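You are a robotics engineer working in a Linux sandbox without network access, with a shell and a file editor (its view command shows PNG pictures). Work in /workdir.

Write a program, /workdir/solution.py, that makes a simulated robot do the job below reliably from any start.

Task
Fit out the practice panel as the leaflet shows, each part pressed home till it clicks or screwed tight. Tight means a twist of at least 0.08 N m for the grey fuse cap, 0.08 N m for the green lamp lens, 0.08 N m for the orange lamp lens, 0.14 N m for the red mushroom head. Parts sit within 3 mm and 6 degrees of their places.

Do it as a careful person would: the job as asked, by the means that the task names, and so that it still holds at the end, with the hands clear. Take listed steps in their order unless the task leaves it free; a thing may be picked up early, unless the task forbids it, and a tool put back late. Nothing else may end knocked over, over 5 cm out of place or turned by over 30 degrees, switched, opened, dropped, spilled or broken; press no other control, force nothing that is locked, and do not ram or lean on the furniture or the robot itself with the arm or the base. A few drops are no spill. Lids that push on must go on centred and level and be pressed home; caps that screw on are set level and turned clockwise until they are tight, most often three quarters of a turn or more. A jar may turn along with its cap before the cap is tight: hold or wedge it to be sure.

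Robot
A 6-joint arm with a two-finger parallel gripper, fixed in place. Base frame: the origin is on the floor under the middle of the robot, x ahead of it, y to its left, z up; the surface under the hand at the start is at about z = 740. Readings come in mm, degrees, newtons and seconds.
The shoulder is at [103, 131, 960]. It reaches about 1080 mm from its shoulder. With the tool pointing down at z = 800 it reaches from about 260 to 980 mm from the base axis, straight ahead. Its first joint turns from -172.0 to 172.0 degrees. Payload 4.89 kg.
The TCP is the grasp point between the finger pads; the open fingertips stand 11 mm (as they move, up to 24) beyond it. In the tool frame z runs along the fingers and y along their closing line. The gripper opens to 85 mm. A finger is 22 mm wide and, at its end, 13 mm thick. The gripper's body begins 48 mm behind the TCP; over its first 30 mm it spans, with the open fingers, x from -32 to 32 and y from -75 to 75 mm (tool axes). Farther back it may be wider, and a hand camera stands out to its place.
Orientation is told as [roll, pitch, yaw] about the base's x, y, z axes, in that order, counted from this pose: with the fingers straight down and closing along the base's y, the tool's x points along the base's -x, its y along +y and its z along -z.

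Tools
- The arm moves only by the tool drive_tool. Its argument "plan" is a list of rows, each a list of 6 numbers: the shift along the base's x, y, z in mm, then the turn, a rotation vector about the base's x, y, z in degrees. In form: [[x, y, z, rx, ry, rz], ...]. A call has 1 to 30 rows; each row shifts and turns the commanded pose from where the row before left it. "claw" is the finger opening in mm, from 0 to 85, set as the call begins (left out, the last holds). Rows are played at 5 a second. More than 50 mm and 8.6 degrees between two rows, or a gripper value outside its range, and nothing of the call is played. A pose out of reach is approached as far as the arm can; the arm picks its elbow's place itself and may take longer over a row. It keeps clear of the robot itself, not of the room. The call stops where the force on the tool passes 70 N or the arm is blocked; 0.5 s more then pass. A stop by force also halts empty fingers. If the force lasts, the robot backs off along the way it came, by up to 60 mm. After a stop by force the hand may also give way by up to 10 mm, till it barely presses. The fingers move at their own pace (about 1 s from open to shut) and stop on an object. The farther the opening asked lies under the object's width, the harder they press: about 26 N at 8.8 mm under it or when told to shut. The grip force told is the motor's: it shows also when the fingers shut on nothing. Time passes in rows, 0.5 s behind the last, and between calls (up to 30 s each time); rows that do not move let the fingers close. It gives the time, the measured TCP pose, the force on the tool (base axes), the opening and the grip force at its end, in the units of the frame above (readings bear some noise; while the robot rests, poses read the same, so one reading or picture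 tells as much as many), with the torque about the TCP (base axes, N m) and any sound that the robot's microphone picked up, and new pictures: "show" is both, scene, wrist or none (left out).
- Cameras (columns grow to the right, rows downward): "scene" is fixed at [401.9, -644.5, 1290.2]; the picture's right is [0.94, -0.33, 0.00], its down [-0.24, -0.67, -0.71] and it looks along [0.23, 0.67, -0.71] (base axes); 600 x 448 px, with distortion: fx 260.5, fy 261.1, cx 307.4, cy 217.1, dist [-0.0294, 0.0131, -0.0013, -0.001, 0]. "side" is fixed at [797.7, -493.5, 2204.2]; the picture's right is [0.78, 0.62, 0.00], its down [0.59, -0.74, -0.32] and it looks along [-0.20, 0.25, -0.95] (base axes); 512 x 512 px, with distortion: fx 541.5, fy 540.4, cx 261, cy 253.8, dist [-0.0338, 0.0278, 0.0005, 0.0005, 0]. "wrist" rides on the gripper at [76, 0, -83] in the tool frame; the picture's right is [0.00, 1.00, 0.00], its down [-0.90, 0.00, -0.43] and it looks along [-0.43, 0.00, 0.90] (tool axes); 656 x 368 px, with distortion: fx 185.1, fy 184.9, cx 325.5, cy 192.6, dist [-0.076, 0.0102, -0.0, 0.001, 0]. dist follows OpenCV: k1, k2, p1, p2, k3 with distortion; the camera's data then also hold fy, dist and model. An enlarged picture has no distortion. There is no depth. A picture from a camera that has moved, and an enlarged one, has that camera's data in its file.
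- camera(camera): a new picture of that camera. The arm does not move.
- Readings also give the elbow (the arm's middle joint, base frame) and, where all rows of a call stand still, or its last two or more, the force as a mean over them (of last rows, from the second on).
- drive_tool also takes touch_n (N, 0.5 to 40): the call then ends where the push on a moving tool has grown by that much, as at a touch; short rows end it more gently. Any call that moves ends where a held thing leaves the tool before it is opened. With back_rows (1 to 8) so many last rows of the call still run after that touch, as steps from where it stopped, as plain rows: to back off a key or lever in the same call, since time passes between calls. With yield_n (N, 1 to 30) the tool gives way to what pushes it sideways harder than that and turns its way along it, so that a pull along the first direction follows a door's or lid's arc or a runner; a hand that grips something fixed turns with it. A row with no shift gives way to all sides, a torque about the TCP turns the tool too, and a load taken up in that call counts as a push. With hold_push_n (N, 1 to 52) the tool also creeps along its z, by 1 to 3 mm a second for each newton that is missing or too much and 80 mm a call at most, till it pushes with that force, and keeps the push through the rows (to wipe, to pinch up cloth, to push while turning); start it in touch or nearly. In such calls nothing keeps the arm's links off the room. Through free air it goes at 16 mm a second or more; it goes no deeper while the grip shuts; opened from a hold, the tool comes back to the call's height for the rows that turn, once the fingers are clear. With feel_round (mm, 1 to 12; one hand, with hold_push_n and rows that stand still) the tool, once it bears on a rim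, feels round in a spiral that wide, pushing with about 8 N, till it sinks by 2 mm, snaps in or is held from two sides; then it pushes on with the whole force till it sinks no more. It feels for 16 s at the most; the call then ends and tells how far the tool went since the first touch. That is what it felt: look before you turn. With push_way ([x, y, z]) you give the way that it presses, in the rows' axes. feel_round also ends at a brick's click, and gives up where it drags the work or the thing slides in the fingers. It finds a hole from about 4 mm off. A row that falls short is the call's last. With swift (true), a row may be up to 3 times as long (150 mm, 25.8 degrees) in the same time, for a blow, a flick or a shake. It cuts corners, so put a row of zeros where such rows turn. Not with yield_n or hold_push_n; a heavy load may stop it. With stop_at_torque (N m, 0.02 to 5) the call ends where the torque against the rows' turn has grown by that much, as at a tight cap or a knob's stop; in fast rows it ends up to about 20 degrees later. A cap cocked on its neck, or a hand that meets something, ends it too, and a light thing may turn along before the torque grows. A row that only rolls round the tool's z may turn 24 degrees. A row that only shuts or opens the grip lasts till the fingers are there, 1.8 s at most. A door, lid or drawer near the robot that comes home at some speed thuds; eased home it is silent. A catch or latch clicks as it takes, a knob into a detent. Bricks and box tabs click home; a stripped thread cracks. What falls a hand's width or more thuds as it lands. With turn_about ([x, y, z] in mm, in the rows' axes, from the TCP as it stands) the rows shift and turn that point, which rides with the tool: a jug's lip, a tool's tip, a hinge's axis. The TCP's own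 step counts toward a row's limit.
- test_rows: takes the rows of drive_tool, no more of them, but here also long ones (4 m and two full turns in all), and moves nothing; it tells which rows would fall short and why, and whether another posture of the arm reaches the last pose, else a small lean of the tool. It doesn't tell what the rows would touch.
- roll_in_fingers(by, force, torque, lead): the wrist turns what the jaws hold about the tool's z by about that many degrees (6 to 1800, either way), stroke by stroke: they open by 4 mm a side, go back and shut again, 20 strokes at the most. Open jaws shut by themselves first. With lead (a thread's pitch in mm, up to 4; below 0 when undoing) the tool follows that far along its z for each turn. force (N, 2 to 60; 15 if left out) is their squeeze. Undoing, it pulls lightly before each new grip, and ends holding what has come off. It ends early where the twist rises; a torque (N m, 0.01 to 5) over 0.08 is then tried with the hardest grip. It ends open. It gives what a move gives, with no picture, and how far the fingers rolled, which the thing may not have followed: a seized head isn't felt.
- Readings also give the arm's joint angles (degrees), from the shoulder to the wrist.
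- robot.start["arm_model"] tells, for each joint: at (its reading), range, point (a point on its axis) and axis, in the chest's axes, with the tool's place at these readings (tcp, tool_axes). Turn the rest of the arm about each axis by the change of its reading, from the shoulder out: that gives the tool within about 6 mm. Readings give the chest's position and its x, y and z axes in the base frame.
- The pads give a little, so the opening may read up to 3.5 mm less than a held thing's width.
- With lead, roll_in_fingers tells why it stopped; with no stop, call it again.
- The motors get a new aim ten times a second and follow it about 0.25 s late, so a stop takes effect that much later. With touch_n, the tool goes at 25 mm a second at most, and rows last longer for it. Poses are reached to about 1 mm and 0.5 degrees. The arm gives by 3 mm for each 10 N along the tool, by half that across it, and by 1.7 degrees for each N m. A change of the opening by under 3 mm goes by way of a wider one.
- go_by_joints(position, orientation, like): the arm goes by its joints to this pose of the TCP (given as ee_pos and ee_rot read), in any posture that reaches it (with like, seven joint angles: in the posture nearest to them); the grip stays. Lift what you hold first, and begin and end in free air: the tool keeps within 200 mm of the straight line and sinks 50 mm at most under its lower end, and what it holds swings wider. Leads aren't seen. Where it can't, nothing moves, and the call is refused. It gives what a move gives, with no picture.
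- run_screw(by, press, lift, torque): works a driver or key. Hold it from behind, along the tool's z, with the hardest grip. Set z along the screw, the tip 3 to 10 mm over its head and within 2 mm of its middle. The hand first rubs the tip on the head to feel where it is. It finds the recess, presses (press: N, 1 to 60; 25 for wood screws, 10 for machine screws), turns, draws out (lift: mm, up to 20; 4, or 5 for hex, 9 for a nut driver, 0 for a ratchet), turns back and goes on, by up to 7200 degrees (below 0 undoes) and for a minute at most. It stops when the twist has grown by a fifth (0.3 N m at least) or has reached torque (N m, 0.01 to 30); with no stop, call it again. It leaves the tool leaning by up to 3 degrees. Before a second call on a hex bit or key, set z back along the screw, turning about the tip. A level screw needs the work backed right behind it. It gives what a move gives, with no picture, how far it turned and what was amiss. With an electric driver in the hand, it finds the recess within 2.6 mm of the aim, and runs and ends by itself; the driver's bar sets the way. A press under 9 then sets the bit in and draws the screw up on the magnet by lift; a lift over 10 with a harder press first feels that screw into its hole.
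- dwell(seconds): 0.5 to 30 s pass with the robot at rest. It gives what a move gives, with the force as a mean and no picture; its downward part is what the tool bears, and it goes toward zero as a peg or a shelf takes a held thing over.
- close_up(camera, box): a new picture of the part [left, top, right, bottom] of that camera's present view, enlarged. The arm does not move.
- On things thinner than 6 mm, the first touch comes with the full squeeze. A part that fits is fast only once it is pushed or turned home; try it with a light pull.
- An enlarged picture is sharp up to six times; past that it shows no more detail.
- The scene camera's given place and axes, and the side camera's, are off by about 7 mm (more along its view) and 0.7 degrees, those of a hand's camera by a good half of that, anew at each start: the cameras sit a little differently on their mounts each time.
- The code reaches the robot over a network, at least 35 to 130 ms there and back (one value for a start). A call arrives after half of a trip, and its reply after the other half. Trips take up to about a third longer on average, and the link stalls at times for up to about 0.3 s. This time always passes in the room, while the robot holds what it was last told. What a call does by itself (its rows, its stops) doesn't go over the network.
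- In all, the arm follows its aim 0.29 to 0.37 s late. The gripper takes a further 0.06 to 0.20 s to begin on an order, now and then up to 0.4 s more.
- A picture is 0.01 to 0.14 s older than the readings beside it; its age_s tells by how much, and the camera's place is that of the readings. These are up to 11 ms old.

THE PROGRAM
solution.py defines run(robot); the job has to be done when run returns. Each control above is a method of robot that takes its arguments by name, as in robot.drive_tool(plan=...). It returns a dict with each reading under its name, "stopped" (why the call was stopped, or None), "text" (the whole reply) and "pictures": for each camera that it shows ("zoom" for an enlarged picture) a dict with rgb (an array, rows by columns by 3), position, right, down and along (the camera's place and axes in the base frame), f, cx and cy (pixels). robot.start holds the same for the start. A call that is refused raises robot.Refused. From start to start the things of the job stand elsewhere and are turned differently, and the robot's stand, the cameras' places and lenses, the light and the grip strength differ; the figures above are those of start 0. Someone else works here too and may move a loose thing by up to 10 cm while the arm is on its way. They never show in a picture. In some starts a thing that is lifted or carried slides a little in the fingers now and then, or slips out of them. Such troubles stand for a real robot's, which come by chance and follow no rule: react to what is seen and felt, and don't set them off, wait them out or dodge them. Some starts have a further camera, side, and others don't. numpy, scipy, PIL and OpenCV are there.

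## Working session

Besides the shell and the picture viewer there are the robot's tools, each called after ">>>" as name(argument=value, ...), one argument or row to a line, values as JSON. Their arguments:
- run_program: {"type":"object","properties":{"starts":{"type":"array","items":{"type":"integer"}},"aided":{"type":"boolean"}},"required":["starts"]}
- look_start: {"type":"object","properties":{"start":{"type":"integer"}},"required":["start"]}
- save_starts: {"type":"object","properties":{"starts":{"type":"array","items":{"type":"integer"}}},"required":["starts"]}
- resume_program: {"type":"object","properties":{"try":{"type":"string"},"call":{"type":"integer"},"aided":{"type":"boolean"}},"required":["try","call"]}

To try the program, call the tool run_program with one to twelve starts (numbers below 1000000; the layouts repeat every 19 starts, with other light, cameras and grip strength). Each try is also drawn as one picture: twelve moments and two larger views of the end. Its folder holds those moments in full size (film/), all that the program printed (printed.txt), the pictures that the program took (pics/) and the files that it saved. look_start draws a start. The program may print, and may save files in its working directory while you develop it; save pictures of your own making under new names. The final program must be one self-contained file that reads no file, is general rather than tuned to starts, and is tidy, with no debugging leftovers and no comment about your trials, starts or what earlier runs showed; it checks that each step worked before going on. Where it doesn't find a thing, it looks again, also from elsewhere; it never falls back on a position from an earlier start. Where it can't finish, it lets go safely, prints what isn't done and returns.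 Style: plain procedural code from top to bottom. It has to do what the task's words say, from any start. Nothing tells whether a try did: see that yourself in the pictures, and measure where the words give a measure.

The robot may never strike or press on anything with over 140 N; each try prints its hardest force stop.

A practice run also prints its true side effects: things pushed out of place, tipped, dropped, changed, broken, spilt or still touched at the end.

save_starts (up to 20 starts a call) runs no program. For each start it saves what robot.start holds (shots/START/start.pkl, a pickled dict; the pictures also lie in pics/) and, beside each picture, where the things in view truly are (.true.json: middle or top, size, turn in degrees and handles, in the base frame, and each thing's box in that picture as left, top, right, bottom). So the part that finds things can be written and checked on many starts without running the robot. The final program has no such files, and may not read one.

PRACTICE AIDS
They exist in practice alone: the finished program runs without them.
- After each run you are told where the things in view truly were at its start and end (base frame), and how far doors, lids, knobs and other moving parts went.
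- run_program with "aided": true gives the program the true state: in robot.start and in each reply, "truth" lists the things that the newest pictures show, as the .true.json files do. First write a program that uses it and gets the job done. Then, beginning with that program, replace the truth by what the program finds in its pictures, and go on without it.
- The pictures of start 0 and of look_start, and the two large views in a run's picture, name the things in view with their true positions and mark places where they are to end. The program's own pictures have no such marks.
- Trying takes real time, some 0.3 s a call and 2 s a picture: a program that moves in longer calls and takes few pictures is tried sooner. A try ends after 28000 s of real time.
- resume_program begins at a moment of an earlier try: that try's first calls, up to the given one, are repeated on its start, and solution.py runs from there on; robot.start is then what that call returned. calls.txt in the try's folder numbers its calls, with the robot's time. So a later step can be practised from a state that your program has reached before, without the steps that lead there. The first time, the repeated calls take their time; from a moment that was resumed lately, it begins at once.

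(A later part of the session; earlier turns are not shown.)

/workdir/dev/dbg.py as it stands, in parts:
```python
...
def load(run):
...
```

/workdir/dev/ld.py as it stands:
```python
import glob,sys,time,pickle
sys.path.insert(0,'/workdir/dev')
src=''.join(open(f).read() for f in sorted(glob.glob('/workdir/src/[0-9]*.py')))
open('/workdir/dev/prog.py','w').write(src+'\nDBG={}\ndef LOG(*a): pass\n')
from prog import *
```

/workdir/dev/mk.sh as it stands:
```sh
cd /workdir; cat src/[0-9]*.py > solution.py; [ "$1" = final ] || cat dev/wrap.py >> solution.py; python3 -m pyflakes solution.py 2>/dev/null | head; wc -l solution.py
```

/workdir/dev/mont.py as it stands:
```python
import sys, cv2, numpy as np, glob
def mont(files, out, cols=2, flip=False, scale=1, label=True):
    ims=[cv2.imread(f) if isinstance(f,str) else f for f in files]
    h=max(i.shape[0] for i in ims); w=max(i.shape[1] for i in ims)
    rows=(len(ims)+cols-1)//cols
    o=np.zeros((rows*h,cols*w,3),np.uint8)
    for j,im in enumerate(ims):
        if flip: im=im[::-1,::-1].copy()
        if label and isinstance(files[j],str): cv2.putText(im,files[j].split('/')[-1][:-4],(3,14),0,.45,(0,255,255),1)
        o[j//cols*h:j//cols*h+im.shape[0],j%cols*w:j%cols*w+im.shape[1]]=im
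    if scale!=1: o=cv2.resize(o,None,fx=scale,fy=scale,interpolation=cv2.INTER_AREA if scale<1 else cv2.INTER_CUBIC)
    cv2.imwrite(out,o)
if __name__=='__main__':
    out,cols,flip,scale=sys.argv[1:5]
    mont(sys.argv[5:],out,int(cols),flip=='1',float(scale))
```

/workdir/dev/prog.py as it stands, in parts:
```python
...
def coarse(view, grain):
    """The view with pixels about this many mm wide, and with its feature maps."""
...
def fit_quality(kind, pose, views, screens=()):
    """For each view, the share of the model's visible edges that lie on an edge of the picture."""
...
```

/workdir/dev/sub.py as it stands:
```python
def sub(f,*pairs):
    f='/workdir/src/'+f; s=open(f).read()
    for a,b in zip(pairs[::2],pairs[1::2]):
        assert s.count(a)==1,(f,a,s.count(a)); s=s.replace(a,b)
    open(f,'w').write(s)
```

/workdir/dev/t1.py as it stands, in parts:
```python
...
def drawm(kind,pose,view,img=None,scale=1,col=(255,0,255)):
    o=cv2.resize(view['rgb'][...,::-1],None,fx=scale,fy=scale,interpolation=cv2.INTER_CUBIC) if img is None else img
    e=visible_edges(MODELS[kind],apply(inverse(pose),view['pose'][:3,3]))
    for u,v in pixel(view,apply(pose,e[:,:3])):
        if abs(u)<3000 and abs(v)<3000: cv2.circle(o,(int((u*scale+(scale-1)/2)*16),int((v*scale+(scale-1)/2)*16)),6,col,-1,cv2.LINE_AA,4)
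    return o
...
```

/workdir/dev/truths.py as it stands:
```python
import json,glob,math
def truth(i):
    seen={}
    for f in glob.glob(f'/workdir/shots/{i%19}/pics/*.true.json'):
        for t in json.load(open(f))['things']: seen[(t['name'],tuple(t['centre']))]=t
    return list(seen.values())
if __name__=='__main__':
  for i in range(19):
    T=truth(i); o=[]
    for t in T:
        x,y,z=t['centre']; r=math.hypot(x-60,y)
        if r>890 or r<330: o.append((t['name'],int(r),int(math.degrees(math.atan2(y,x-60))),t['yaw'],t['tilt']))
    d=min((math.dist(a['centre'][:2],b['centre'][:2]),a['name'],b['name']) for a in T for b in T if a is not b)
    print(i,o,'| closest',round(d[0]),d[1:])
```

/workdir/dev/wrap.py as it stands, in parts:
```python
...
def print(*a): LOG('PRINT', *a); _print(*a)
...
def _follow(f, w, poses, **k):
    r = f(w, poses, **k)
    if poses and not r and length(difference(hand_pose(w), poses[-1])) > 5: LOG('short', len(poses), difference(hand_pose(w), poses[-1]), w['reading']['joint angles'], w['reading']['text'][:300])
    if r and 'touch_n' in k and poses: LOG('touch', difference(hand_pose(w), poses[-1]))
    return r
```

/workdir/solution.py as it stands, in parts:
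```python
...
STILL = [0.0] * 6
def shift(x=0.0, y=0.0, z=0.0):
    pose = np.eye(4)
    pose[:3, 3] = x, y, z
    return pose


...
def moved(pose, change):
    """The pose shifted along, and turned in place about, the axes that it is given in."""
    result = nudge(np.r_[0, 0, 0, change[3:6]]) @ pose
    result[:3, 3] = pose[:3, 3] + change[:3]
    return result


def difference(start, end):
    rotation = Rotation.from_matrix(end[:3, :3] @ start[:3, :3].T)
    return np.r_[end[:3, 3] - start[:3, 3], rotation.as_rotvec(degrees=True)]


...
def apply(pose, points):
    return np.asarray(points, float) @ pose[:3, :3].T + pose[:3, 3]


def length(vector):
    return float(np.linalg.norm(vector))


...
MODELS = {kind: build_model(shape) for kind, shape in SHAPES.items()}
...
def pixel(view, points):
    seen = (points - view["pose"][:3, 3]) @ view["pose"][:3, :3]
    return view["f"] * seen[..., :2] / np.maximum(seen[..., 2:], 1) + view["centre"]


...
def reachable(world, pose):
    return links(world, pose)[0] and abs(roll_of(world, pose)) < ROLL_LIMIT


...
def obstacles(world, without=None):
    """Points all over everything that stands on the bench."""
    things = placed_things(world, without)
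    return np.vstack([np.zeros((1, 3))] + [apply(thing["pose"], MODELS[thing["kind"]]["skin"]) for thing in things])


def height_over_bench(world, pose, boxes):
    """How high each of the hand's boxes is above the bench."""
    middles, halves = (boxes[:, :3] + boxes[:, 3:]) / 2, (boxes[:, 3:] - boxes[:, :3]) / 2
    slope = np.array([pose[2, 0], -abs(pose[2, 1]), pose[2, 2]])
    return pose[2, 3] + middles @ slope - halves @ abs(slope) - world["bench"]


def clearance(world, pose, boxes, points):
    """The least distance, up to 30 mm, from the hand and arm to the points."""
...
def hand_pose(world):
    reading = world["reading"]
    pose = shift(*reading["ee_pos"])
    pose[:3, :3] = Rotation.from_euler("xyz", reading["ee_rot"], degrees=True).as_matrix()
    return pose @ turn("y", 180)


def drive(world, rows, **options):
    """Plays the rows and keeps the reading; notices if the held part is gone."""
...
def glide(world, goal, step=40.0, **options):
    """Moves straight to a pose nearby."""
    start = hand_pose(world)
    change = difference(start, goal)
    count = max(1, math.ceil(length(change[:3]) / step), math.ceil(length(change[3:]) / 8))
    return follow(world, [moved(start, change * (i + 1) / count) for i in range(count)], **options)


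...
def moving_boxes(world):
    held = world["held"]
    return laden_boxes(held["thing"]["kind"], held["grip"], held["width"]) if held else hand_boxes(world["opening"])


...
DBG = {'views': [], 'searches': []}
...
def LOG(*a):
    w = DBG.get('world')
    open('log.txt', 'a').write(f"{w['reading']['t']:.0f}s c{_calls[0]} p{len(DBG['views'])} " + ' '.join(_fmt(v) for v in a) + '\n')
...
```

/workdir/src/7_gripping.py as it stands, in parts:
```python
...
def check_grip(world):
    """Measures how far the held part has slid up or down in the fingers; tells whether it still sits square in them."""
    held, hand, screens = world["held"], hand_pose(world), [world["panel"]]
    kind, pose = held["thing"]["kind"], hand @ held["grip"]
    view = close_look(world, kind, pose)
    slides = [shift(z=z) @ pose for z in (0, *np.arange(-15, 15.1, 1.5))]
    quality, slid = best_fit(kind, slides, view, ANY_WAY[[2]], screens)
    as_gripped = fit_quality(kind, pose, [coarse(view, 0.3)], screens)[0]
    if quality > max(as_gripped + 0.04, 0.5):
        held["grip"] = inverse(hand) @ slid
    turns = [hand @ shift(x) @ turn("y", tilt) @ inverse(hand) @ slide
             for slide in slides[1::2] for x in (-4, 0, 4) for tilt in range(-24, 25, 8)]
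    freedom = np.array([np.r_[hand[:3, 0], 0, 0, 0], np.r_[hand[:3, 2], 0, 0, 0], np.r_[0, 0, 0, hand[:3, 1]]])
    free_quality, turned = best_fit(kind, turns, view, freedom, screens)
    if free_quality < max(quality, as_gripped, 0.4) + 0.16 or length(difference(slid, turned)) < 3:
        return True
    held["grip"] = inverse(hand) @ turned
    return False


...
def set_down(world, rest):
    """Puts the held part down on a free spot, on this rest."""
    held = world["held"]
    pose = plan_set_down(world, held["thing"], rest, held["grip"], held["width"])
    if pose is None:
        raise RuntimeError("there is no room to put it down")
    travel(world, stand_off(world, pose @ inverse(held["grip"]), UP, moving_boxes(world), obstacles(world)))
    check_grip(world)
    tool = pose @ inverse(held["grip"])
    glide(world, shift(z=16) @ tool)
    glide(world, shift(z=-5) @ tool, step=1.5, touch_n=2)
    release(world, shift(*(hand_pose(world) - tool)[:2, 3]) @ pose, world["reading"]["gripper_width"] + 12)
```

View /workdir/runs/022_start30/film.png

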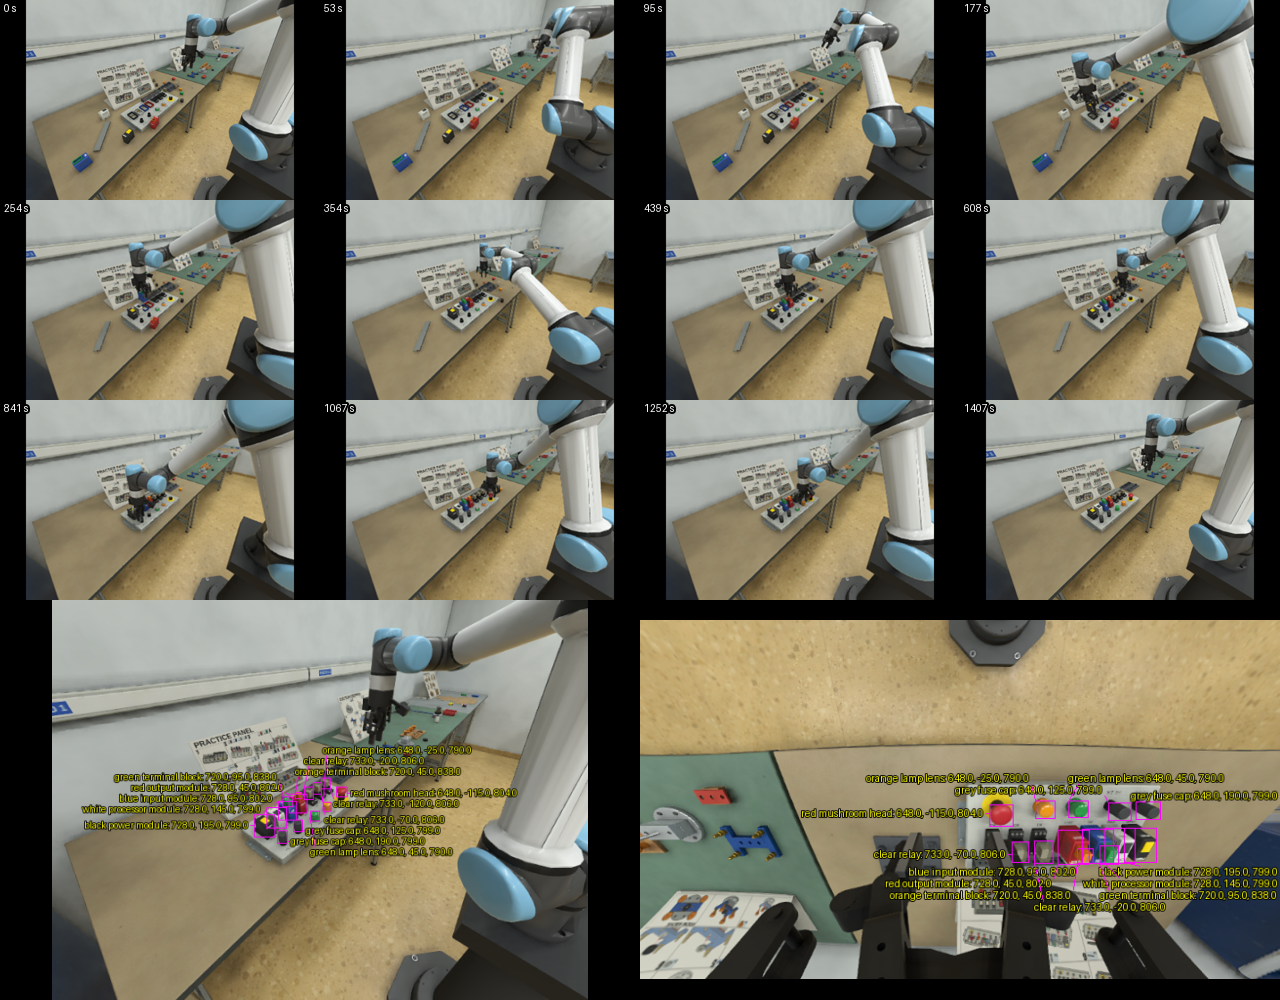

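```bash
cd /workdir; cat > /tmp/v1.py <<'EOF'
import sys; sys.path.insert(0,'/workdir/dev')
from dbg import *
D=load('022_start25'); V=D['views']; w=D['world']; out=[]
for n in (49,50,53):
    v=V[n]; k,g=v['held']; p=v['hand']@g
    o=drawm(k,p,v); out.append(o)
    print(n,fit_quality(k,p,[coarse(v,.3)],[w['panel']]),g[:3,3])
out.append(V[49]['rgb'][...,::-1])
mont(out,'/workdir/pics/a.png',2)
EOF
python3 /tmp/v1.py; grep -h " grip " runs/02[12]*/log.txt | awk '{print $5,$6,$7,$8,$9,$10}' | tr -d '[]' | awk '{d=$3-$2; if (d>0.09) print}'; sed -i "s/, w\['reading'\]\['text'\]\[:300\]//; s/if poses and not r and length/if len(poses) > 3 and not r and length/" dev/wrap.py
```

```text
49 [0.6820827050064884] [-0.2   0.   48.43]
50 [0.6392061195944628] [-4.44  0.02 54.87]
53 [0.7282692173010793] [-0.64 -0.   49.4 ]
False 0.37 0.59 -0.55 19.13 -1.40
False 0.44 0.61 -0.77 -1.14 7.14
True 0.49 0.59 0.00 0.00 0.00
False 0.64 0.85 -4.24 6.44 1.51
True 0.65 0.80 0.00 0.00 0.00
True 0.71 0.80 -0.04 -3.02 0.00
True 0.65 0.76 0.00 0.00 0.00
```

View /workdir/pics/a.png

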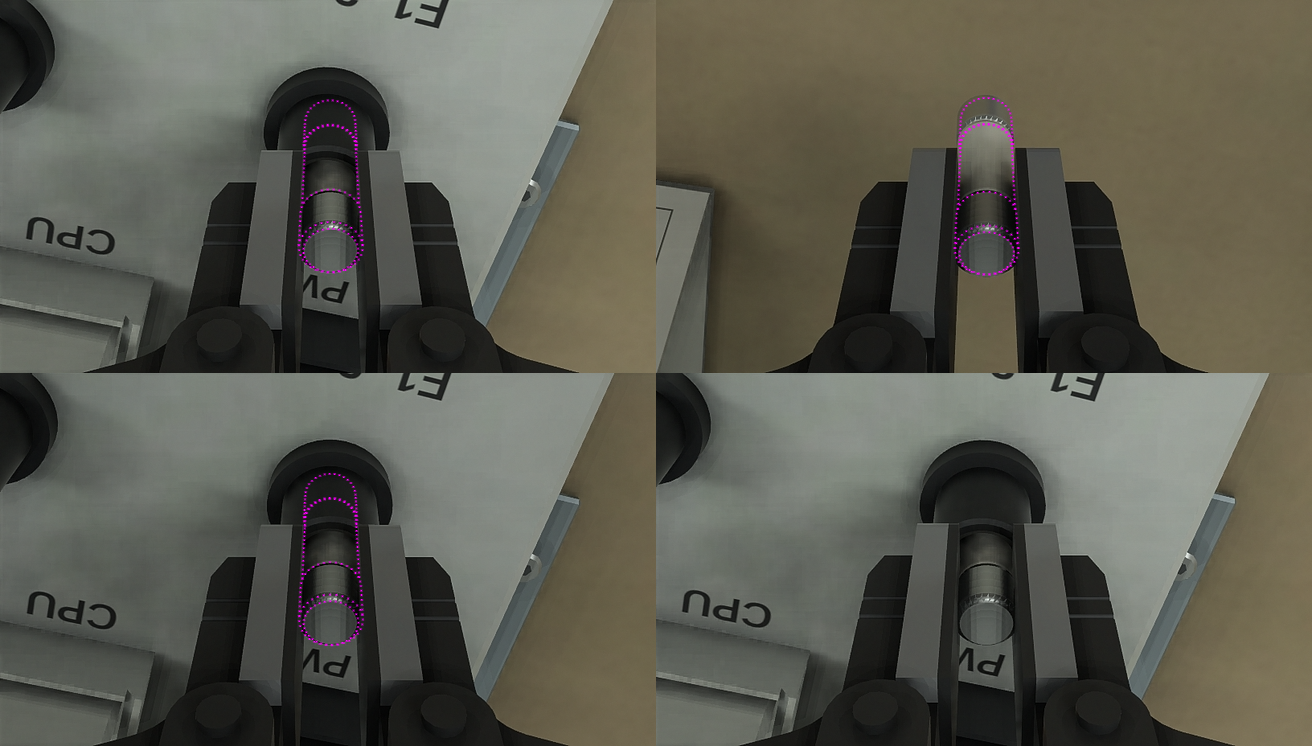

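```bash
cd /workdir; cat > /tmp/e4.py <<'EOF'
import sys; sys.path.insert(0,'/workdir/dev')
from sub import sub
sub('7_gripping.py',
'''    if free_quality < max(quality, as_gripped, 0.4) + 0.16 or length(difference(slid, turned)) < 3:
''','''    corners = MODELS[kind]["corners"]
    apart = np.linalg.norm(pixel(view, apply(turned, corners)) - pixel(view, apply(slid, corners)), axis=1)
    if free_quality < max(quality, as_gripped, 0.4) + 0.16 or apart.mean() * view["grain"] < 1.3:
''',
'''    glide(world, shift(z=-5) @ tool, step=1.5, touch_n=2)''','''    glide(world, shift(z=-10) @ tool, step=1.5, touch_n=2)''')
EOF
python3 /tmp/e4.py; cat > dev/dropper2.py <<'EOF'

# ======== drop stress test (practice only)
_rng = np.random.default_rng()
_WORD = {'relay': 'relay', 'duct cover': 'duct', 'fuse': 'white fuse', 'fuse cap': 'cap', 'mushroom head': 'mush'}
def _truth(w, kind):
    T = w['robot'].camera(camera='scene').get('truth', []) + w['robot'].camera(camera='wrist').get('truth', [])
    return [t for t in T if _WORD.get(kind, kind.replace('lens', 'lamp')) in t['name']]
@_around
def _fit_held_part(f, w, seat):
    held = w['held']; thing = held['thing']; kind = thing['kind']
    if thing.get('dropped') or _rng.random() > (0.4 if 'module' in kind or kind == 'relay' else 1):
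        return f(w, seat)
    thing['dropped'] = True
    hand = hand_pose(w); boxes, points = moving_boxes(w), obstacles(w)
    for _ in range(60):
        a = _rng.uniform(0, 6.3); tilt = _rng.uniform(15, 50) * (0.3 if kind == 'duct cover' else 1)
        goal = moved(hand, np.r_[0, 0, _rng.uniform(-40, 0), tilt * np.cos(a), tilt * np.sin(a), 0])
        if reachable(w, goal) and clearance(w, goal, boxes, points) > 10 and height_over_bench(w, goal, boxes).min() > 20:
            glide(w, goal); break
    w['held'] = None
    drive(w, [STILL] * 6, claw=min(85, held['width'] + 20))
    thing.update(pose=None, last_seen=hand_pose(w)[:3, 3])
    drive(w, [STILL] * 6, claw=0)
    c = sorted(_truth(w, kind), key=lambda t: length((t['centre'] - thing['last_seen'])[:2]))[:1]
    LOG('DROP', kind, thing['last_seen'], [(t['centre'], t['tilt'], t['yaw']) for t in c])
    DBG.setdefault('drops', []).append((kind, len(DBG['searches']), c))
    raise RuntimeError('DROPPED')
EOF
sh dev/mk.sh; cat dev/dropper2.py >> solution.py; python3 -c "import solution"
```

```text
1754 solution.py
```

>>> run_program(
  starts=[0,6,14,17],
  aided=true,
)

```text
start 0: the program ran to its end; ended at 2473 s after 997 calls; force stops 0; side effects: cp stop on the floor; picture: runs/023_start0/film.png
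truly, at the start (base frame, mm): white fuse middle [669.0, 47.0, 759.0], turned 164.0 degrees; white fuse middle [683.0, -182.0, 759.0], turned 109.0 degrees; black power module middle [581.0, 355.0, 769.0], turned 150.0 degrees; white processor module middle [675.0, 184.0, 769.0], turned -73.0 degrees; blue input module middle [506.0, 310.0, 772.0], turned -128.0 degrees; red output module middle [417.0, 342.0, 772.0], turned 3.0 degrees; green terminal block middle [363.0, -145.0, 752.0], turned -46.0 degrees; orange terminal block middle [695.0, -88.0, 752.0], turned -116.0 degrees; clear relay middle [834.0, -314.0, 760.0], turned 1.0 degrees; clear relay middle [665.0, -446.0, 760.0], turned 77.0 degrees; clear relay middle [420.0, -388.0, 760.0], turned 81.0 degrees; grey fuse cap middle [394.0, -237.0, 754.0], turned -31.0 degrees; grey fuse cap middle [461.0, -515.0, 754.0], turned -72.0 degrees; green lamp lens middle [500.0, -383.0, 751.0], turned -98.0 degrees; orange lamp lens middle [355.0, -67.0, 751.0], turned -99.0 degrees; red mushroom head middle [399.0, -327.0, 754.0], turned -75.0 degrees
truly, at the end (base frame, mm): white fuse middle [448.0, 191.0, 789.0], turned 39.0 degrees; white fuse middle [449.0, 125.0, 789.0], turned -44.0 degrees; black power module middle [528.0, 195.0, 799.0], turned -90.0 degrees; white processor module middle [528.0, 145.0, 799.0], turned -90.0 degrees; blue input module middle [528.0, 95.0, 802.0], turned -90.0 degrees; red output module middle [528.0, 45.0, 802.0], turned -90.0 degrees; green terminal block middle [520.0, 95.0, 838.0], turned 90.0 degrees; orange terminal block middle [520.0, 45.0, 838.0], turned -90.0 degrees; clear relay middle [533.0, -70.0, 806.0], turned -90.0 degrees; clear relay middle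 [533.0, -120.0, 806.0], turned 90.0 degrees; clear relay middle [533.0, -20.0, 806.0], turned 90.0 degrees; grey fuse cap middle [448.0, 125.0, 799.0], turned 167.0 degrees; grey fuse cap middle [461.0, -515.0, 754.0], turned -72.0 degrees; green lamp lens middle [448.0, 45.0, 790.0], turned 44.0 degrees; orange lamp lens middle [448.0, -25.0, 790.0], turned -21.0 degrees; red mushroom head middle [1004.0, -1912.0, 17.0], turned 98.0 degrees
green terminal block: DROPPED
orange terminal block: DROPPED
relay: it isn't where it was seen
duct cover: DROPPED
fuse: DROPPED
fuse: DROPPED
fuse cap: DROPPED
fuse cap: the hand can't get hold of it
fuse cap: the hand can't get hold of it
fuse cap: the hand can't get hold of it
fuse cap: the hand can't get hold of it
fuse cap: it isn't where it was seen
fuse cap: it isn't where it was seen
fuse cap: it isn't where it was seen
fuse cap: it isn't where it was seen
fuse cap: the hand can't get hold of it
fuse cap: the hand can't get hold of it
fuse cap: the hand can't get hold of it
fuse cap: no clear way for the hand
fuse cap: no clear way for the hand
fuse cap: no clear way for the hand
fuse cap: no clear way for the hand
A view is left out: no clear way for the hand
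fuse cap: no clear way for the hand
fuse cap: no clear way for the hand
fuse cap: no clear way for the hand
fuse cap: no clear way for the hand
fuse cap: no clear way for the hand
mushroom head: DROPPED
mushroom head: it is nowhere to be seen
orange lens: DROPPED
green lens: DROPPED
Not done: fuse cap, mushroom head
real 3213 cpu 764 pics 228

start 6: the program ran to its end; ended at 2790 s after 1215 calls; force stops 0; side effects: cp fuse1 on the floor; cp orange lens on the floor; picture: runs/023_start6/film.png
truly, at the start (base frame, mm): white fuse middle [585.0, -194.0, 765.0], turned -69.0 degrees; white fuse middle [415.0, -137.0, 759.0], turned 165.0 degrees; black power module middle [371.0, 237.0, 769.0], turned 36.0 degrees; white processor module middle [481.0, 638.0, 769.0], turned -143.0 degrees; blue input module middle [627.0, 404.0, 772.0], turned 83.0 degrees; red output module middle [441.0, 527.0, 772.0], turned 51.0 degrees; green terminal block middle [760.0, -114.0, 752.0], turned -133.0 degrees; orange terminal block middle [496.0, -336.0, 752.0], turned -151.0 degrees; clear relay middle [666.0, 32.0, 760.0], turned 36.0 degrees; clear relay middle [717.0, 59.0, 760.0], turned 64.0 degrees; clear relay middle [667.0, -30.0, 760.0], turned 76.0 degrees; grey fuse cap middle [424.0, -407.0, 754.0], turned -66.0 degrees; grey fuse cap middle [602.0, -404.0, 754.0], turned 31.0 degrees; green lamp lens middle [460.0, -200.0, 751.0], turned 4.0 degrees; orange lamp lens middle [383.0, -242.0, 751.0], turned -60.0 degrees; red mushroom head middle [741.0, -330.0, 754.0], turned 20.0 degrees
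truly, at the end (base frame, mm): white fuse middle [608.0, -178.0, 751.0], turned -169.0 degrees; white fuse middle [461.0, -101.0, 5.0], turned 120.0 degrees; black power module middle [528.0, 295.0, 799.0], turned -90.0 degrees; white processor module middle [528.0, 245.0, 799.0], turned -90.0 degrees; blue input module middle [528.0, 195.0, 802.0], turned -90.0 degrees; red output module middle [528.0, 145.0, 802.0], turned -90.0 degrees; green terminal block middle [600.0, 450.0, 755.0], turned -30.0 degrees; orange terminal block middle [520.0, 145.0, 838.0], turned 90.0 degrees; clear relay middle [533.0, 80.0, 806.0], turned -90.0 degrees; clear relay middle [533.0, -20.0, 806.0], turned -90.0 degrees; clear relay middle [535.0, 28.0, 802.0], turned -90.0 degrees; grey fuse cap middle [424.0, -407.0, 754.0], turned -66.0 degrees; grey fuse cap middle [602.0, -404.0, 754.0], turned 31.0 degrees; green lamp lens middle [448.0, 145.0, 790.0], turned 128.0 degrees; orange lamp lens middle [-557.0, -505.0, 11.0], turned -89.0 degrees; red mushroom head middle [448.0, -15.0, 804.0], turned 46.0 degrees
input module: DROPPED
output module: DROPPED
green terminal block: DROPPED
orange terminal block: DROPPED
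relay: DROPPED
relay: DROPPED
duct cover: DROPPED
fuse: DROPPED
fuse: DROPPED
fuse: the hand can't get hold of it
fuse: the hand can't get hold of it
fuse: the hand can't get hold of it
fuse: the hand can't get hold of it
fuse: the hand can't get hold of it
fuse: the hand can't get hold of it
fuse: the hand can't get hold of it
fuse: the hand can't get hold of it
fuse: the hand can't get hold of it
fuse: the hand can't get hold of it
fuse: the hand can't get hold of it
fuse: the hand can't get hold of it
fuse: the hand can't get hold of it
fuse: the hand can't get hold of it
fuse: the hand can't get hold of it
fuse: the hand can't get hold of it
fuse: it isn't where it was seen
fuse: the hand can't get hold of it
fuse: the hand can't get hold of it
fuse: it isn't where it was seen
fuse: it is nowhere to be seen
mushroom head: DROPPED
mushroom head: it isn't where it was seen
orange lens: DROPPED
orange lens: it is nowhere to be seen
green lens: DROPPED
green lens: no clear way for the hand
Not done: green terminal block, fuse, fuse, fuse cap, fuse cap, orange lens
real 3417 cpu 644 pics 327

start 14: the program ran to its end; ended at 2585 s after 1240 calls; force stops 0; side effects: cp green lens on the floor; cp orange lens on the floor; picture: runs/023_start14/film.png
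truly, at the start (base frame, mm): white fuse middle [497.0, -152.0, 759.0], turned 128.0 degrees; white fuse middle [553.0, -194.0, 759.0], turned 110.0 degrees; black power module middle [485.0, 373.0, 769.0], turned -170.0 degrees; white processor module middle [569.0, 507.0, 769.0], turned -101.0 degrees; blue input module middle [797.0, 310.0, 772.0], turned -31.0 degrees; red output module middle [553.0, 584.0, 772.0], turned 36.0 degrees; green terminal block middle [538.0, -333.0, 752.0], turned 42.0 degrees; orange terminal block middle [596.0, -238.0, 752.0], turned -81.0 degrees; clear relay middle [880.0, -294.0, 760.0], turned -111.0 degrees; clear relay middle [820.0, -48.0, 760.0], turned 80.0 degrees; clear relay middle [804.0, -176.0, 760.0], turned -146.0 degrees; grey fuse cap middle [739.0, -45.0, 754.0], turned -19.0 degrees; grey fuse cap middle [805.0, -416.0, 754.0], turned 32.0 degrees; green lamp lens middle [479.0, 82.0, 751.0], turned -89.0 degrees; orange lamp lens middle [466.0, -108.0, 751.0], turned 56.0 degrees; red mushroom head middle [586.0, -418.0, 754.0], turned -178.0 degrees
truly, at the end (base frame, mm): white fuse middle [801.0, 350.0, 745.0], turned -50.0 degrees; white fuse middle [545.0, -227.0, 745.0], turned 162.0 degrees; black power module middle [628.0, 245.0, 799.0], turned -90.0 degrees; white processor module middle [628.0, 195.0, 799.0], turned -90.0 degrees; blue input module middle [628.0, 145.0, 802.0], turned -90.0 degrees; red output module middle [628.0, 95.0, 802.0], turned -90.0 degrees; green terminal block middle [620.0, 145.0, 838.0], turned 90.0 degrees; orange terminal block middle [620.0, 95.0, 838.0], turned 90.0 degrees; clear relay middle [633.0, -20.0, 806.0], turned -90.0 degrees; clear relay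 middle [633.0, -70.0, 806.0], turned 90.0 degrees; clear relay middle [633.0, 30.0, 806.0], turned 90.0 degrees; grey fuse cap middle [739.0, -45.0, 754.0], turned -19.0 degrees; grey fuse cap middle [805.0, -416.0, 754.0], turned 32.0 degrees; green lamp lens middle [235.0, 119.0, 11.0], turned 67.0 degrees; orange lamp lens middle [17.0, -591.0, 11.0], turned 27.0 degrees; red mushroom head middle [548.0, -65.0, 804.0], turned 76.0 degrees
power module: DROPPED
processor module: DROPPED
processor module: it isn't where it was seen
processor module: it lies otherwise than it seemed to
input module: DROPPED
output module: DROPPED
green terminal block: DROPPED
orange terminal block: DROPPED
relay: DROPPED
relay: no clear way for the hand
duct cover: DROPPED
fuse: DROPPED
fuse: DROPPED
mushroom head: DROPPED
orange lens: DROPPED
orange lens: it is nowhere to be seen
green lens: DROPPED
A view is left out: no clear way for the hand
green lens: it is nowhere to be seen
Not done: fuse, fuse, fuse cap, fuse cap, orange lens, green lens
real 2990 cpu 332 pics 268

start 17: the program ran to its end; ended at 2558 s after 1133 calls; force stops 0; side effects: cp green lens on the floor; cp orange lens on the floor; picture: runs/023_start17/film.png
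truly, at the start (base frame, mm): white fuse middle [488.0, -255.0, 759.0], turned 126.0 degrees; white fuse middle [835.0, -367.0, 759.0], turned -94.0 degrees; black power module middle [569.0, 511.0, 769.0], turned 98.0 degrees; white processor module middle [719.0, 316.0, 769.0], turned -24.0 degrees; blue input module middle [565.0, 382.0, 772.0], turned -9.0 degrees; red output module middle [541.0, 307.0, 772.0], turned 93.0 degrees; green terminal block middle [532.0, -447.0, 752.0], turned -15.0 degrees; orange terminal block middle [764.0, 49.0, 752.0], turned -44.0 degrees; clear relay middle [763.0, -85.0, 760.0], turned -178.0 degrees; clear relay middle [613.0, -525.0, 760.0], turned -139.0 degrees; clear relay middle [564.0, -234.0, 760.0], turned -122.0 degrees; grey fuse cap middle [859.0, -309.0, 754.0], turned -112.0 degrees; grey fuse cap middle [787.0, -189.0, 754.0], turned 154.0 degrees; green lamp lens middle [488.0, -209.0, 751.0], turned 8.0 degrees; orange lamp lens middle [523.0, -330.0, 751.0], turned 68.0 degrees; red mushroom head middle [580.0, -368.0, 754.0], turned -83.0 degrees
truly, at the end (base frame, mm): white fuse middle [548.0, 189.0, 789.0], turned 104.0 degrees; white fuse middle [548.0, 125.0, 789.0], turned -61.0 degrees; black power module middle [628.0, 195.0, 799.0], turned -90.0 degrees; white processor module middle [628.0, 145.0, 799.0], turned -90.0 degrees; blue input module middle [628.0, 95.0, 802.0], turned -90.0 degrees; red output module middle [628.0, 45.0, 802.0], turned -90.0 degrees; green terminal block middle [620.0, 95.0, 838.0], turned -90.0 degrees; orange terminal block middle [620.0, 45.0, 838.0], turned 90.0 degrees; clear relay middle [633.0, -20.0, 806.0], turned -90.0 degrees; clear relay middle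 [633.0, -120.0, 806.0], turned -90.0 degrees; clear relay middle [633.0, -70.0, 806.0], turned -90.0 degrees; grey fuse cap middle [548.0, 125.0, 799.0], turned 8.0 degrees; grey fuse cap middle [548.0, 190.0, 799.0], turned -134.0 degrees; green lamp lens middle [1088.0, 870.0, 11.0], turned 38.0 degrees; orange lamp lens middle [-38.0, -258.0, 11.0], turned 16.0 degrees; red mushroom head middle [548.0, -115.0, 804.0], turned -113.0 degrees
input module: it slipped out of the fingers
green terminal block: DROPPED
green terminal block: the fingers didn't close on it as they should
orange terminal block: DROPPED
orange terminal block: the hand can't get hold of it
orange terminal block: the hand can't get hold of it
orange terminal block: the hand can't get hold of it
orange terminal block: the hand can't get hold of it
orange terminal block: it isn't where it was seen
relay: DROPPED
relay: DROPPED
duct cover: DROPPED
duct cover: it isn't home
fuse: DROPPED
fuse: DROPPED
fuse cap: DROPPED
fuse cap: DROPPED
mushroom head: DROPPED
orange lens: DROPPED
orange lens: it is nowhere to be seen
green lens: DROPPED
A view is left out: no clear way for the hand
green lens: it is nowhere to be seen
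Not done: orange lens, green lens
real 2947 cpu 287 pics 268
```

```bash
cd /workdir; f(){ grep -v "  ! \|shut\| touch\| short\|release" runs/023_start$1/log.txt | awk "/$2/{p=1} p{print; n++} n>=$3{exit}" | cut -c1-200; }; echo == 6 green; f 6 "DROP green term" 22; echo == 6 relay; f 6 "DROP relay" 44; echo == 14 fuse; f 14 "DROP fuse" 20
```

```text
== 6 green
502s c218 p49 DROP green terminal block [760.10 -113.80 817.50] [[[723.00 -98.00 755.00] 90 -145.00]]
502s c218 p49 PRINT green terminal block: DROPPED
515s c225 p52 search 3 [[green terminal block [[722.56 -97.10 755.24] [-1.00 0.00 0.00]]]] 1.04
515s c225 p52 shift green terminal block [722.56 -97.10 755.24] [-1.00 0.00 0.00] 17 17 29.00 0.00
527s c228 p53 measure 1 green terminal block 0.83 [-0.36 -0.27 0.00 0.00 0.00 0.15]
550s c238 p54 grip True [0.60 0.61] [0.00 0.00 0.00]
559s c242 p54 shift green terminal block [600.19 449.47 755.24] [-1.00 0.00 0.00] 17 17 29.00 0.00
562s c244 p55 measure 1 green terminal block 0.81 [0.12 -0.04 0.00 0.00 0.00 -0.34]
577s c253 p56 grip True [0.60 0.63] [0.00 0.00 0.00]
586s c257 p56 shift green terminal block [600.00 450.26 755.24] [-1.00 0.00 0.00] 17 17 29.00 0.00
589s c259 p57 measure 1 green terminal block 0.80 [0.37 -0.31 0.00 0.00 0.00 -0.87]
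604s c268 p58 grip True [0.58 0.60] [0.00 0.00 0.00]
614s c272 p58 shift green terminal block [599.67 449.41 755.24] [-1.00 0.00 0.00] 17 17 29.00 0.00
616s c274 p59 measure 1 green terminal block 0.81 [0.21 -0.22 0.00 0.00 0.00 0.28]
631s c283 p60 grip True [0.57 0.62] [0.00 0.00 0.00]
640s c287 p60 shift green terminal block [600.18 449.76 755.24] [-1.00 0.00 0.00] 17 17 29.00 0.00
643s c289 p61 measure 1 green terminal block 0.80 [0.09 0.21 0.00 0.00 0.00 0.01]
658s c298 p62 grip True [0.58 0.61] [0.00 0.00 0.00]
668s c302 p62 shift green terminal block [600.74 449.56 755.24] [-1.00 0.00 0.00] 17 17 29.00 0.00
670s c304 p63 measure 1 green terminal block 0.81 [0.33 0.04 0.00 0.00 0.00 -0.53]
683s c311 p64 grip True [0.57 0.60] [0.00 -0.54 -0.00]
692s c315 p64 shift green terminal block [599.16 449.00 755.24] [-1.00 0.00 0.00] 17 17 29.00 0.00
== 6 relay
992s c468 p85 DROP relay [668.60 -28.50 849.10] [[[717.00 59.00 760.00] 0 64.00]]
992s c468 p85 PRINT relay: DROPPED
1000s c474 p88 search 3 [[relay None]] 7.32
1070s c510 p106 search 18 [[relay None]] 19.29
1111s c516 p109 search 3 [[relay [[617.55 -129.15 760.74] [0.00 0.00 1.00]]]] 4.82
1111s c516 p109 grasp relay [617.55 -129.15 760.74] [0.00 0.00 1.00] 28 28 40.00 0.00
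1120s c518 p110 measure 1 relay 0.46 [0.14 -0.61 0.00 0.00 0.00 -1.78]
1136s c527 p111 grip True [0.44 0.47] [0.00 0.00 0.00]
1143s c532 p111 push {'hold_push_n': 25, 'yield_n': 2} [534.16 25.79 786.14] [0.00 -7.00 18.80]
1146s c533 p112 grip True [0.41 0.49] [0.00 0.00 0.00]
1157s c539 p112 push {'hold_push_n': 36} [533.30 30.00 836.60] [-7.60 1.40 36.50]
1165s c543 p112 push {'hold_push_n': 46} [533.70 29.90 836.80] [-9.90 2.90 47.30]
1170s c544 p112 grasp relay [716.40 59.08 760.74] [0.00 0.00 1.00] 28 28 40.00 0.00
1176s c546 p113 measure 1 relay 0.74 [0.39 -0.68 0.00 0.00 0.00 -0.24]
1196s c556 p113 DROP relay [717.30 58.10 838.50] [[[681.00 51.00 754.00] 90 91.00]]
1196s c556 p113 PRINT relay: DROPPED
1204s c562 p116 search 3 [[relay [[681.15 50.72 754.24] [-1.00 0.00 0.00]]]] 5.40
1204s c562 p116 shift relay [681.15 50.72 754.24] [-1.00 0.00 0.00] 28.60 21 40.60 0.00
1219s c565 p117 measure 1 relay 0.74 [-0.27 -0.53 0.00 0.00 0.00 -0.30]
1238s c574 p118 grip True [0.55 0.70] [0.00 0.00 0.00]
1247s c578 p118 shift relay [425.51 451.03 754.24] [-1.00 0.00 0.00] 21 21 33.00 50.00
1250s c580 p119 measure 1 relay 0.68 [1.30 1.49 0.00 0.00 0.00 -0.28]
1270s c589 p120 grip True [0.64 0.67] [0.00 0.00 0.00]
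1279s c593 p120 grasp relay [425.25 449.91 760.74] [0.00 0.00 1.00] 28 28 40.00 0.00
1284s c595 p121 measure 1 relay 0.76 [0.24 0.35 0.00 0.00 0.00 0.51]
1301s c604 p122 grip True [0.61 0.61] [0.00 0.00 0.00]
1309s c609 p122 push {'hold_push_n': 25, 'yield_n': 2} [533.40 -20.64 785.54] [-0.40 -0.30 25.90]
1316s c611 p122 grasp duct cover [720.63 259.16 744.99] [0.00 0.00 1.00] 31 31 43.00 0.00
1322s c613 p123 measure 1 duct cover 0.86 [0.42 -0.25 0.00 0.00 0.00 0.12]
1342s c623 p123 DROP duct cover [721.50 258.80 823.60] []
1342s c623 p123 PRINT duct cover: DROPPED
1351s c630 p126 search 3 [[duct cover [[716.49 256.81 744.99] [0.00 0.00 1.00]]]] 3.31
1351s c630 p126 grasp duct cover [716.49 256.81 744.99] [0.00 0.00 1.00] 31 31 43.00 0.00
1357s c632 p127 measure 1 duct cover 0.87 [-0.01 0.22 0.00 0.00 0.00 -0.02]
1377s c641 p128 grip True [0.69 0.71] [0.00 0.00 0.00]
1385s c646 p128 push {'hold_push_n': 10, 'yield_n': 2} [596.46 44.82 791.74] [-0.60 0.00 9.50]
1388s c647 p129 grip True [0.72 0.75] [0.00 0.00 0.00]
1393s c649 p129 grasp fuse [414.17 -136.21 759.24] [0.00 0.00 1.00] 9.80 9.80 21.80 0.00
1396s c651 p130 measure 1 fuse 0.67 [0.30 -0.06 0.00 0.00 0.00 0.00]
1414s c660 p130 DROP fuse [414.40 -135.80 863.90] [[[461.00 -101.00 5.00] 90 120.00]]
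1414s c660 p130 PRINT fuse: DROPPED
1420s c664 p132 search 2 [[fuse None]] 0.16
1481s c700 p150 search 18 [[fuse [[868.12 -74.32 745.15] [-1.00 0.00 0.00]]]] 3.03
1481s c700 p150 grasp fuse [583.95 -194.15 765.24] [0.00 0.00 1.00] 9.80 9.80 21.80 0.00
== 14 fuse
1243s c561 p107 DROP fuse [495.70 -151.30 829.10] [[[476.00 -179.00 745.00] 90 166.00]]
1243s c561 p107 PRINT fuse: DROPPED
1252s c568 p110 search 3 [[fuse [[475.69 -179.39 745.09] [-1.00 0.00 0.00]]]] 1.66
1252s c568 p110 grasp fuse [552.86 -193.57 759.18] [0.00 0.00 1.00] 9.80 9.80 21.80 0.00
1258s c570 p111 measure 1 fuse 0.73 [0.55 -0.26 0.00 0.00 0.00 0.00]
1278s c580 p111 DROP fuse [552.60 -193.60 862.00] [[[542.00 -230.00 745.00] 90 162.00]]
1278s c580 p111 PRINT fuse: DROPPED
1285s c586 p114 search 3 [[fuse [[541.41 -229.69 745.09] [-1.00 0.00 0.00]]]] 0.96
1285s c586 p114 shift fuse [475.69 -179.39 745.09] [-1.00 0.00 0.00] 9.80 9.80 21.80 0.00
1292s c588 p115 measure 1 fuse 0.78 [0.36 -0.08 0.00 0.00 0.00 -0.07]
1315s c598 p116 grip True [0.66 0.74] [0.00 0.00 0.00]
1324s c602 p116 shift fuse [799.28 349.37 745.09] [-1.00 0.00 0.00] 9.80 9.80 21.80 0.00
1326s c604 p117 measure 1 fuse 0.75 [0.78 -0.76 0.00 0.00 0.00 -0.21]
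1342s c613 p118 grip True [0.74 0.77] [0.00 0.00 0.00]
1350s c617 p118 shift fuse [799.32 351.08 745.09] [-1.00 0.00 0.00] 9.80 9.80 21.80 0.00
1353s c619 p119 measure 1 fuse 0.76 [0.22 -0.01 0.00 0.00 0.00 0.03]
1368s c628 p120 grip True [0.72 0.76] [0.00 0.00 0.00]
1376s c632 p120 shift fuse [797.58 351.53 745.09] [-1.00 0.00 0.00] 9.80 9.80 21.80 0.00
1379s c634 p121 measure 1 fuse 0.76 [0.23 0.21 0.00 0.00 0.00 0.17]
1394s c643 p122 grip True [0.69 0.75] [0.00 0.00 0.00]
```

```bash
cd /workdir; f(){ grep -v "  ! \|shut\| touch\| short\|release" runs/023_start$1/log.txt | awk "/$2/{p=1} p{print; n++} n>=$3{exit}" | cut -c1-170; }; echo == 0 cap; f 0 "DROP fuse cap" 14; grep -B3 -A1 -m3 "no clear way" runs/023_start0/log.txt | cut -c1-170; for s in 6 14 17; do grep -B2 -A2  "no clear way" runs/023_start$s/log.txt | cut -c1-170; done;  echo == 17 term; f 17 "DROP orange term" 18; grep -B9 -A3 "isn't home" runs/023_start17/log.txt | cut -c1-170
```

```text
== 0 cap
1063s c507 p96 DROP fuse cap [394.70 -236.20 827.80] [[[375.00 -117.00 753.00] 90 -4.00]]
1063s c507 p96 PRINT fuse cap: DROPPED
1069s c512 p98 search 2 [[fuse cap [[375.34 -116.74 752.99] [-1.00 0.00 0.00]]]] 0.65
1069s c512 p98 shift orange lens [354.98 -66.45 751.59] [0.00 0.00 1.00] 30 30 42.00 10.00
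1090s c514 p99 measure 1 orange lens 0.76 [0.36 -0.36 0.00 0.00 0.00 0.00]
1108s c523 p100 grip True [0.76 0.82] [-0.11 0.60 0.00]
1116s c527 p100 PRINT fuse cap: the hand can't get hold of it
1133s c531 p102 search 2 [[fuse cap [[375.06 -116.84 752.99] [-1.00 0.00 0.00]]]] 0.79
1133s c531 p102 PRINT fuse cap: the hand can't get hold of it
1147s c535 p104 search 2 [[fuse cap [[375.43 -115.62 752.99] [-1.00 0.00 0.00]]]] 0.47
1147s c535 p104 PRINT fuse cap: the hand can't get hold of it
1162s c539 p106 search 2 [[fuse cap [[375.57 -115.36 752.99] [-1.00 0.00 0.00]]]] 0.81
1162s c539 p106 PRINT fuse cap: the hand can't get hold of it
1177s c543 p108 search 2 [[fuse cap [[375.37 -117.24 754.09] [0.00 0.00 1.00]]]] 2.03
1443s c621 p147 shift fuse cap [371.98 -117.11 752.99] [-1.00 0.00 0.00] 25.80 25.80 32.80 61.12
1452s c623 p148 measure 1 fuse cap 0.74 [4.27 0.61 0.00 0.00 0.00 -3.45]
1464s c629 p148 shut 25.00 25.90 [0.30 0.00 -0.30]
1468s c630 p148 PRINT fuse cap: no clear way for the hand
1476s c631 p148 PRINT fuse cap: no clear way for the hand
1502s c633 p148   ! drive_tool stopped in row 15: the force on the tool changed by as much as was asked; the commanded pose now lies on the r None [357.70 -183.80 769.40]
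--
1520s c641 p151 shift fuse cap [358.54 -168.15 752.99] [-1.00 0.00 0.00] 25.80 25.80 37.80 50.00
1528s c643 p152 measure 1 fuse cap 0.75 [0.19 0.13 0.00 0.00 0.00 -0.11]
1538s c649 p152 shut 25.40 26.20 [-0.40 1.20 0.40]
1542s c650 p152 PRINT fuse cap: no clear way for the hand
1549s c651 p152 PRINT fuse cap: no clear way for the hand
2604s c1142 p322 search 3 [[fuse [[607.31 -178.06 751.15] [-1.00 0.00 0.00]]] [orange lens None] [green lens [[461.50 -280.73 755.27] [-1.00 0.00 0.00]]]] 1.78
2604s c1142 p322 shift green lens [461.50 -280.73 755.27] [-1.00 0.00 0.00] 30 30 42.00 50.00
2604s c1142 p322 PRINT green lens: no clear way for the hand
2604s c1142 p322 shift green lens [461.50 -280.73 755.27] [-1.00 0.00 0.00] 30 30 42.00 40.00
2622s c1144 p323 measure 1 green lens 0.85 [0.21 0.03 0.00 0.00 0.00 0.43]
1052s c475 p95 release [632.76 -19.93 785.18] [0.71 -0.17 0.40] True
1055s c477 p95 shift relay [500.18 400.16 754.18] [-1.00 0.00 0.00] 21 21 33.00 50.00
1055s c477 p95 PRINT relay: no clear way for the hand
1055s c477 p95 shift relay [500.18 400.16 754.18] [-1.00 0.00 0.00] 21 21 33.00 40.00
1067s c479 p96 measure 1 relay 0.84 [-0.21 -0.34 0.00 0.00 0.00 -0.33]
--
2404s c1133 p230 search 2 [[orange lens None] [green lens None]] 0.17
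2466s c1170 p248 search 18 [[orange lens None] [green lens None]] 1.33
2476s c1172 p249 PRINT A view is left out: no clear way for the hand
2500s c1175 p250 search 2 [[orange lens None] [green lens None]] 0.14
2573s c1213 p268 search 18 [[orange lens None] [green lens None]] 1.60
2408s c1042 p236 short 23 [-4.79 2.18 0.26 0.10 -0.05 -0.19] [36.50 40.00 0.00 43.70 81.30 103.80 -144.10]
2448s c1066 p248 search 18 [[orange lens None] [green lens None]] 2.53
2463s c1069 p249 PRINT A view is left out: no clear way for the hand
2469s c1071 p250 search 2 [[orange lens None] [green lens None]] 0.19
2549s c1108 p268 search 18 [[orange lens None] [green lens None]] 2.27
== 17 term
527s c238 p54 DROP orange terminal block [763.80 48.70 848.10] [[[737.00 -62.00 750.00] 90 21.00]]
527s c238 p54 PRINT orange terminal block: DROPPED
534s c244 p57 search 3 [[orange terminal block [[737.50 -62.20 750.07] [-1.00 0.00 0.00]]]] 1.37
534s c244 p57 shift relay [762.36 -85.45 760.77] [0.00 0.00 1.00] 28 28 40.00 0.00
553s c246 p58 measure 1 relay 0.60 [0.60 -0.22 0.00 0.00 0.00 -0.49]
572s c255 p59 grip True [0.54 0.56] [0.00 0.00 0.00]
581s c259 p59 PRINT orange terminal block: the hand can't get hold of it
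594s c265 p62 search 3 [[orange terminal block [[737.27 -61.92 750.07] [-1.00 0.00 0.00]]]] 0.89
594s c265 p62 PRINT orange terminal block: the hand can't get hold of it
608s c271 p65 search 3 [[orange terminal block [[738.73 -62.72 752.57] [0.00 0.00 -1.00]]]] 1.35
608s c271 p65 PRINT orange terminal block: the hand can't get hold of it
620s c277 p68 search 3 [[orange terminal block [[738.68 -62.73 752.57] [0.00 0.00 -1.00]]]] 1.34
620s c277 p68 PRINT orange terminal block: the hand can't get hold of it
633s c283 p71 search 3 [[orange terminal block None]] 1.14
697s c320 p89 search 18 [[orange terminal block [[737.95 -61.61 750.07] [-1.00 0.00 0.00]]]] 2.29
697s c320 p89 shift orange terminal block [737.95 -61.61 750.07] [-1.00 0.00 0.00] 22.93 17 29.93 20.00
719s c323 p90 measure 1 orange terminal block 0.47 [-0.72 -0.97 0.00 0.00 0.00 2.31]
737s c332 p91 grip True [0.36 0.40] [0.00 0.00 0.00]
1175s c536 p124 grip True [0.63 0.78] [0.00 0.00 0.00]
1175s c536 p124 release [695.93 -55.18 791.27] [0.43 -1.40 3.20] False
1179s c539 p124 shut 0.30 20.10 [1.10 0.30 0.00]
1185s c542 p124 push {'hold_push_n': 36} [695.30 -54.00 827.70] [-7.10 3.30 37.00]
1198s c549 p127 measure 3 duct cover 0.68 [0.17 -3.26 3.00 -2.46 -0.01 0.41]
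1198s c549 p127 measure 3 duct cover 0.68 [0.17 -3.27 -0.00 -2.46 -0.02 0.42]
1198s c549 p127 measure 3 duct cover 0.68 [0.18 -3.26 -3.00 -2.46 -0.03 0.42]
1198s c549 p127 measure 3 duct cover 0.68 [0.17 -3.28 -6.01 -2.46 -0.01 0.42]
1198s c549 p127 measure 3 duct cover 0.47 [0.65 -5.06 -4.41 1.39 2.51 -0.31]
1198s c549 p127 PRINT duct cover: it isn't home
1198s c549 p127 grasp duct cover [696.10 -58.24 799.02] [0.00 0.00 1.00] 31 31 43.00 0.00
1204s c551 p128 measure 1 duct cover 0.78 [0.14 1.30 0.00 0.00 0.00 -0.08]
1213s c557 p128 shut 30.80 27.20 [0.60 0.40 0.70]
```

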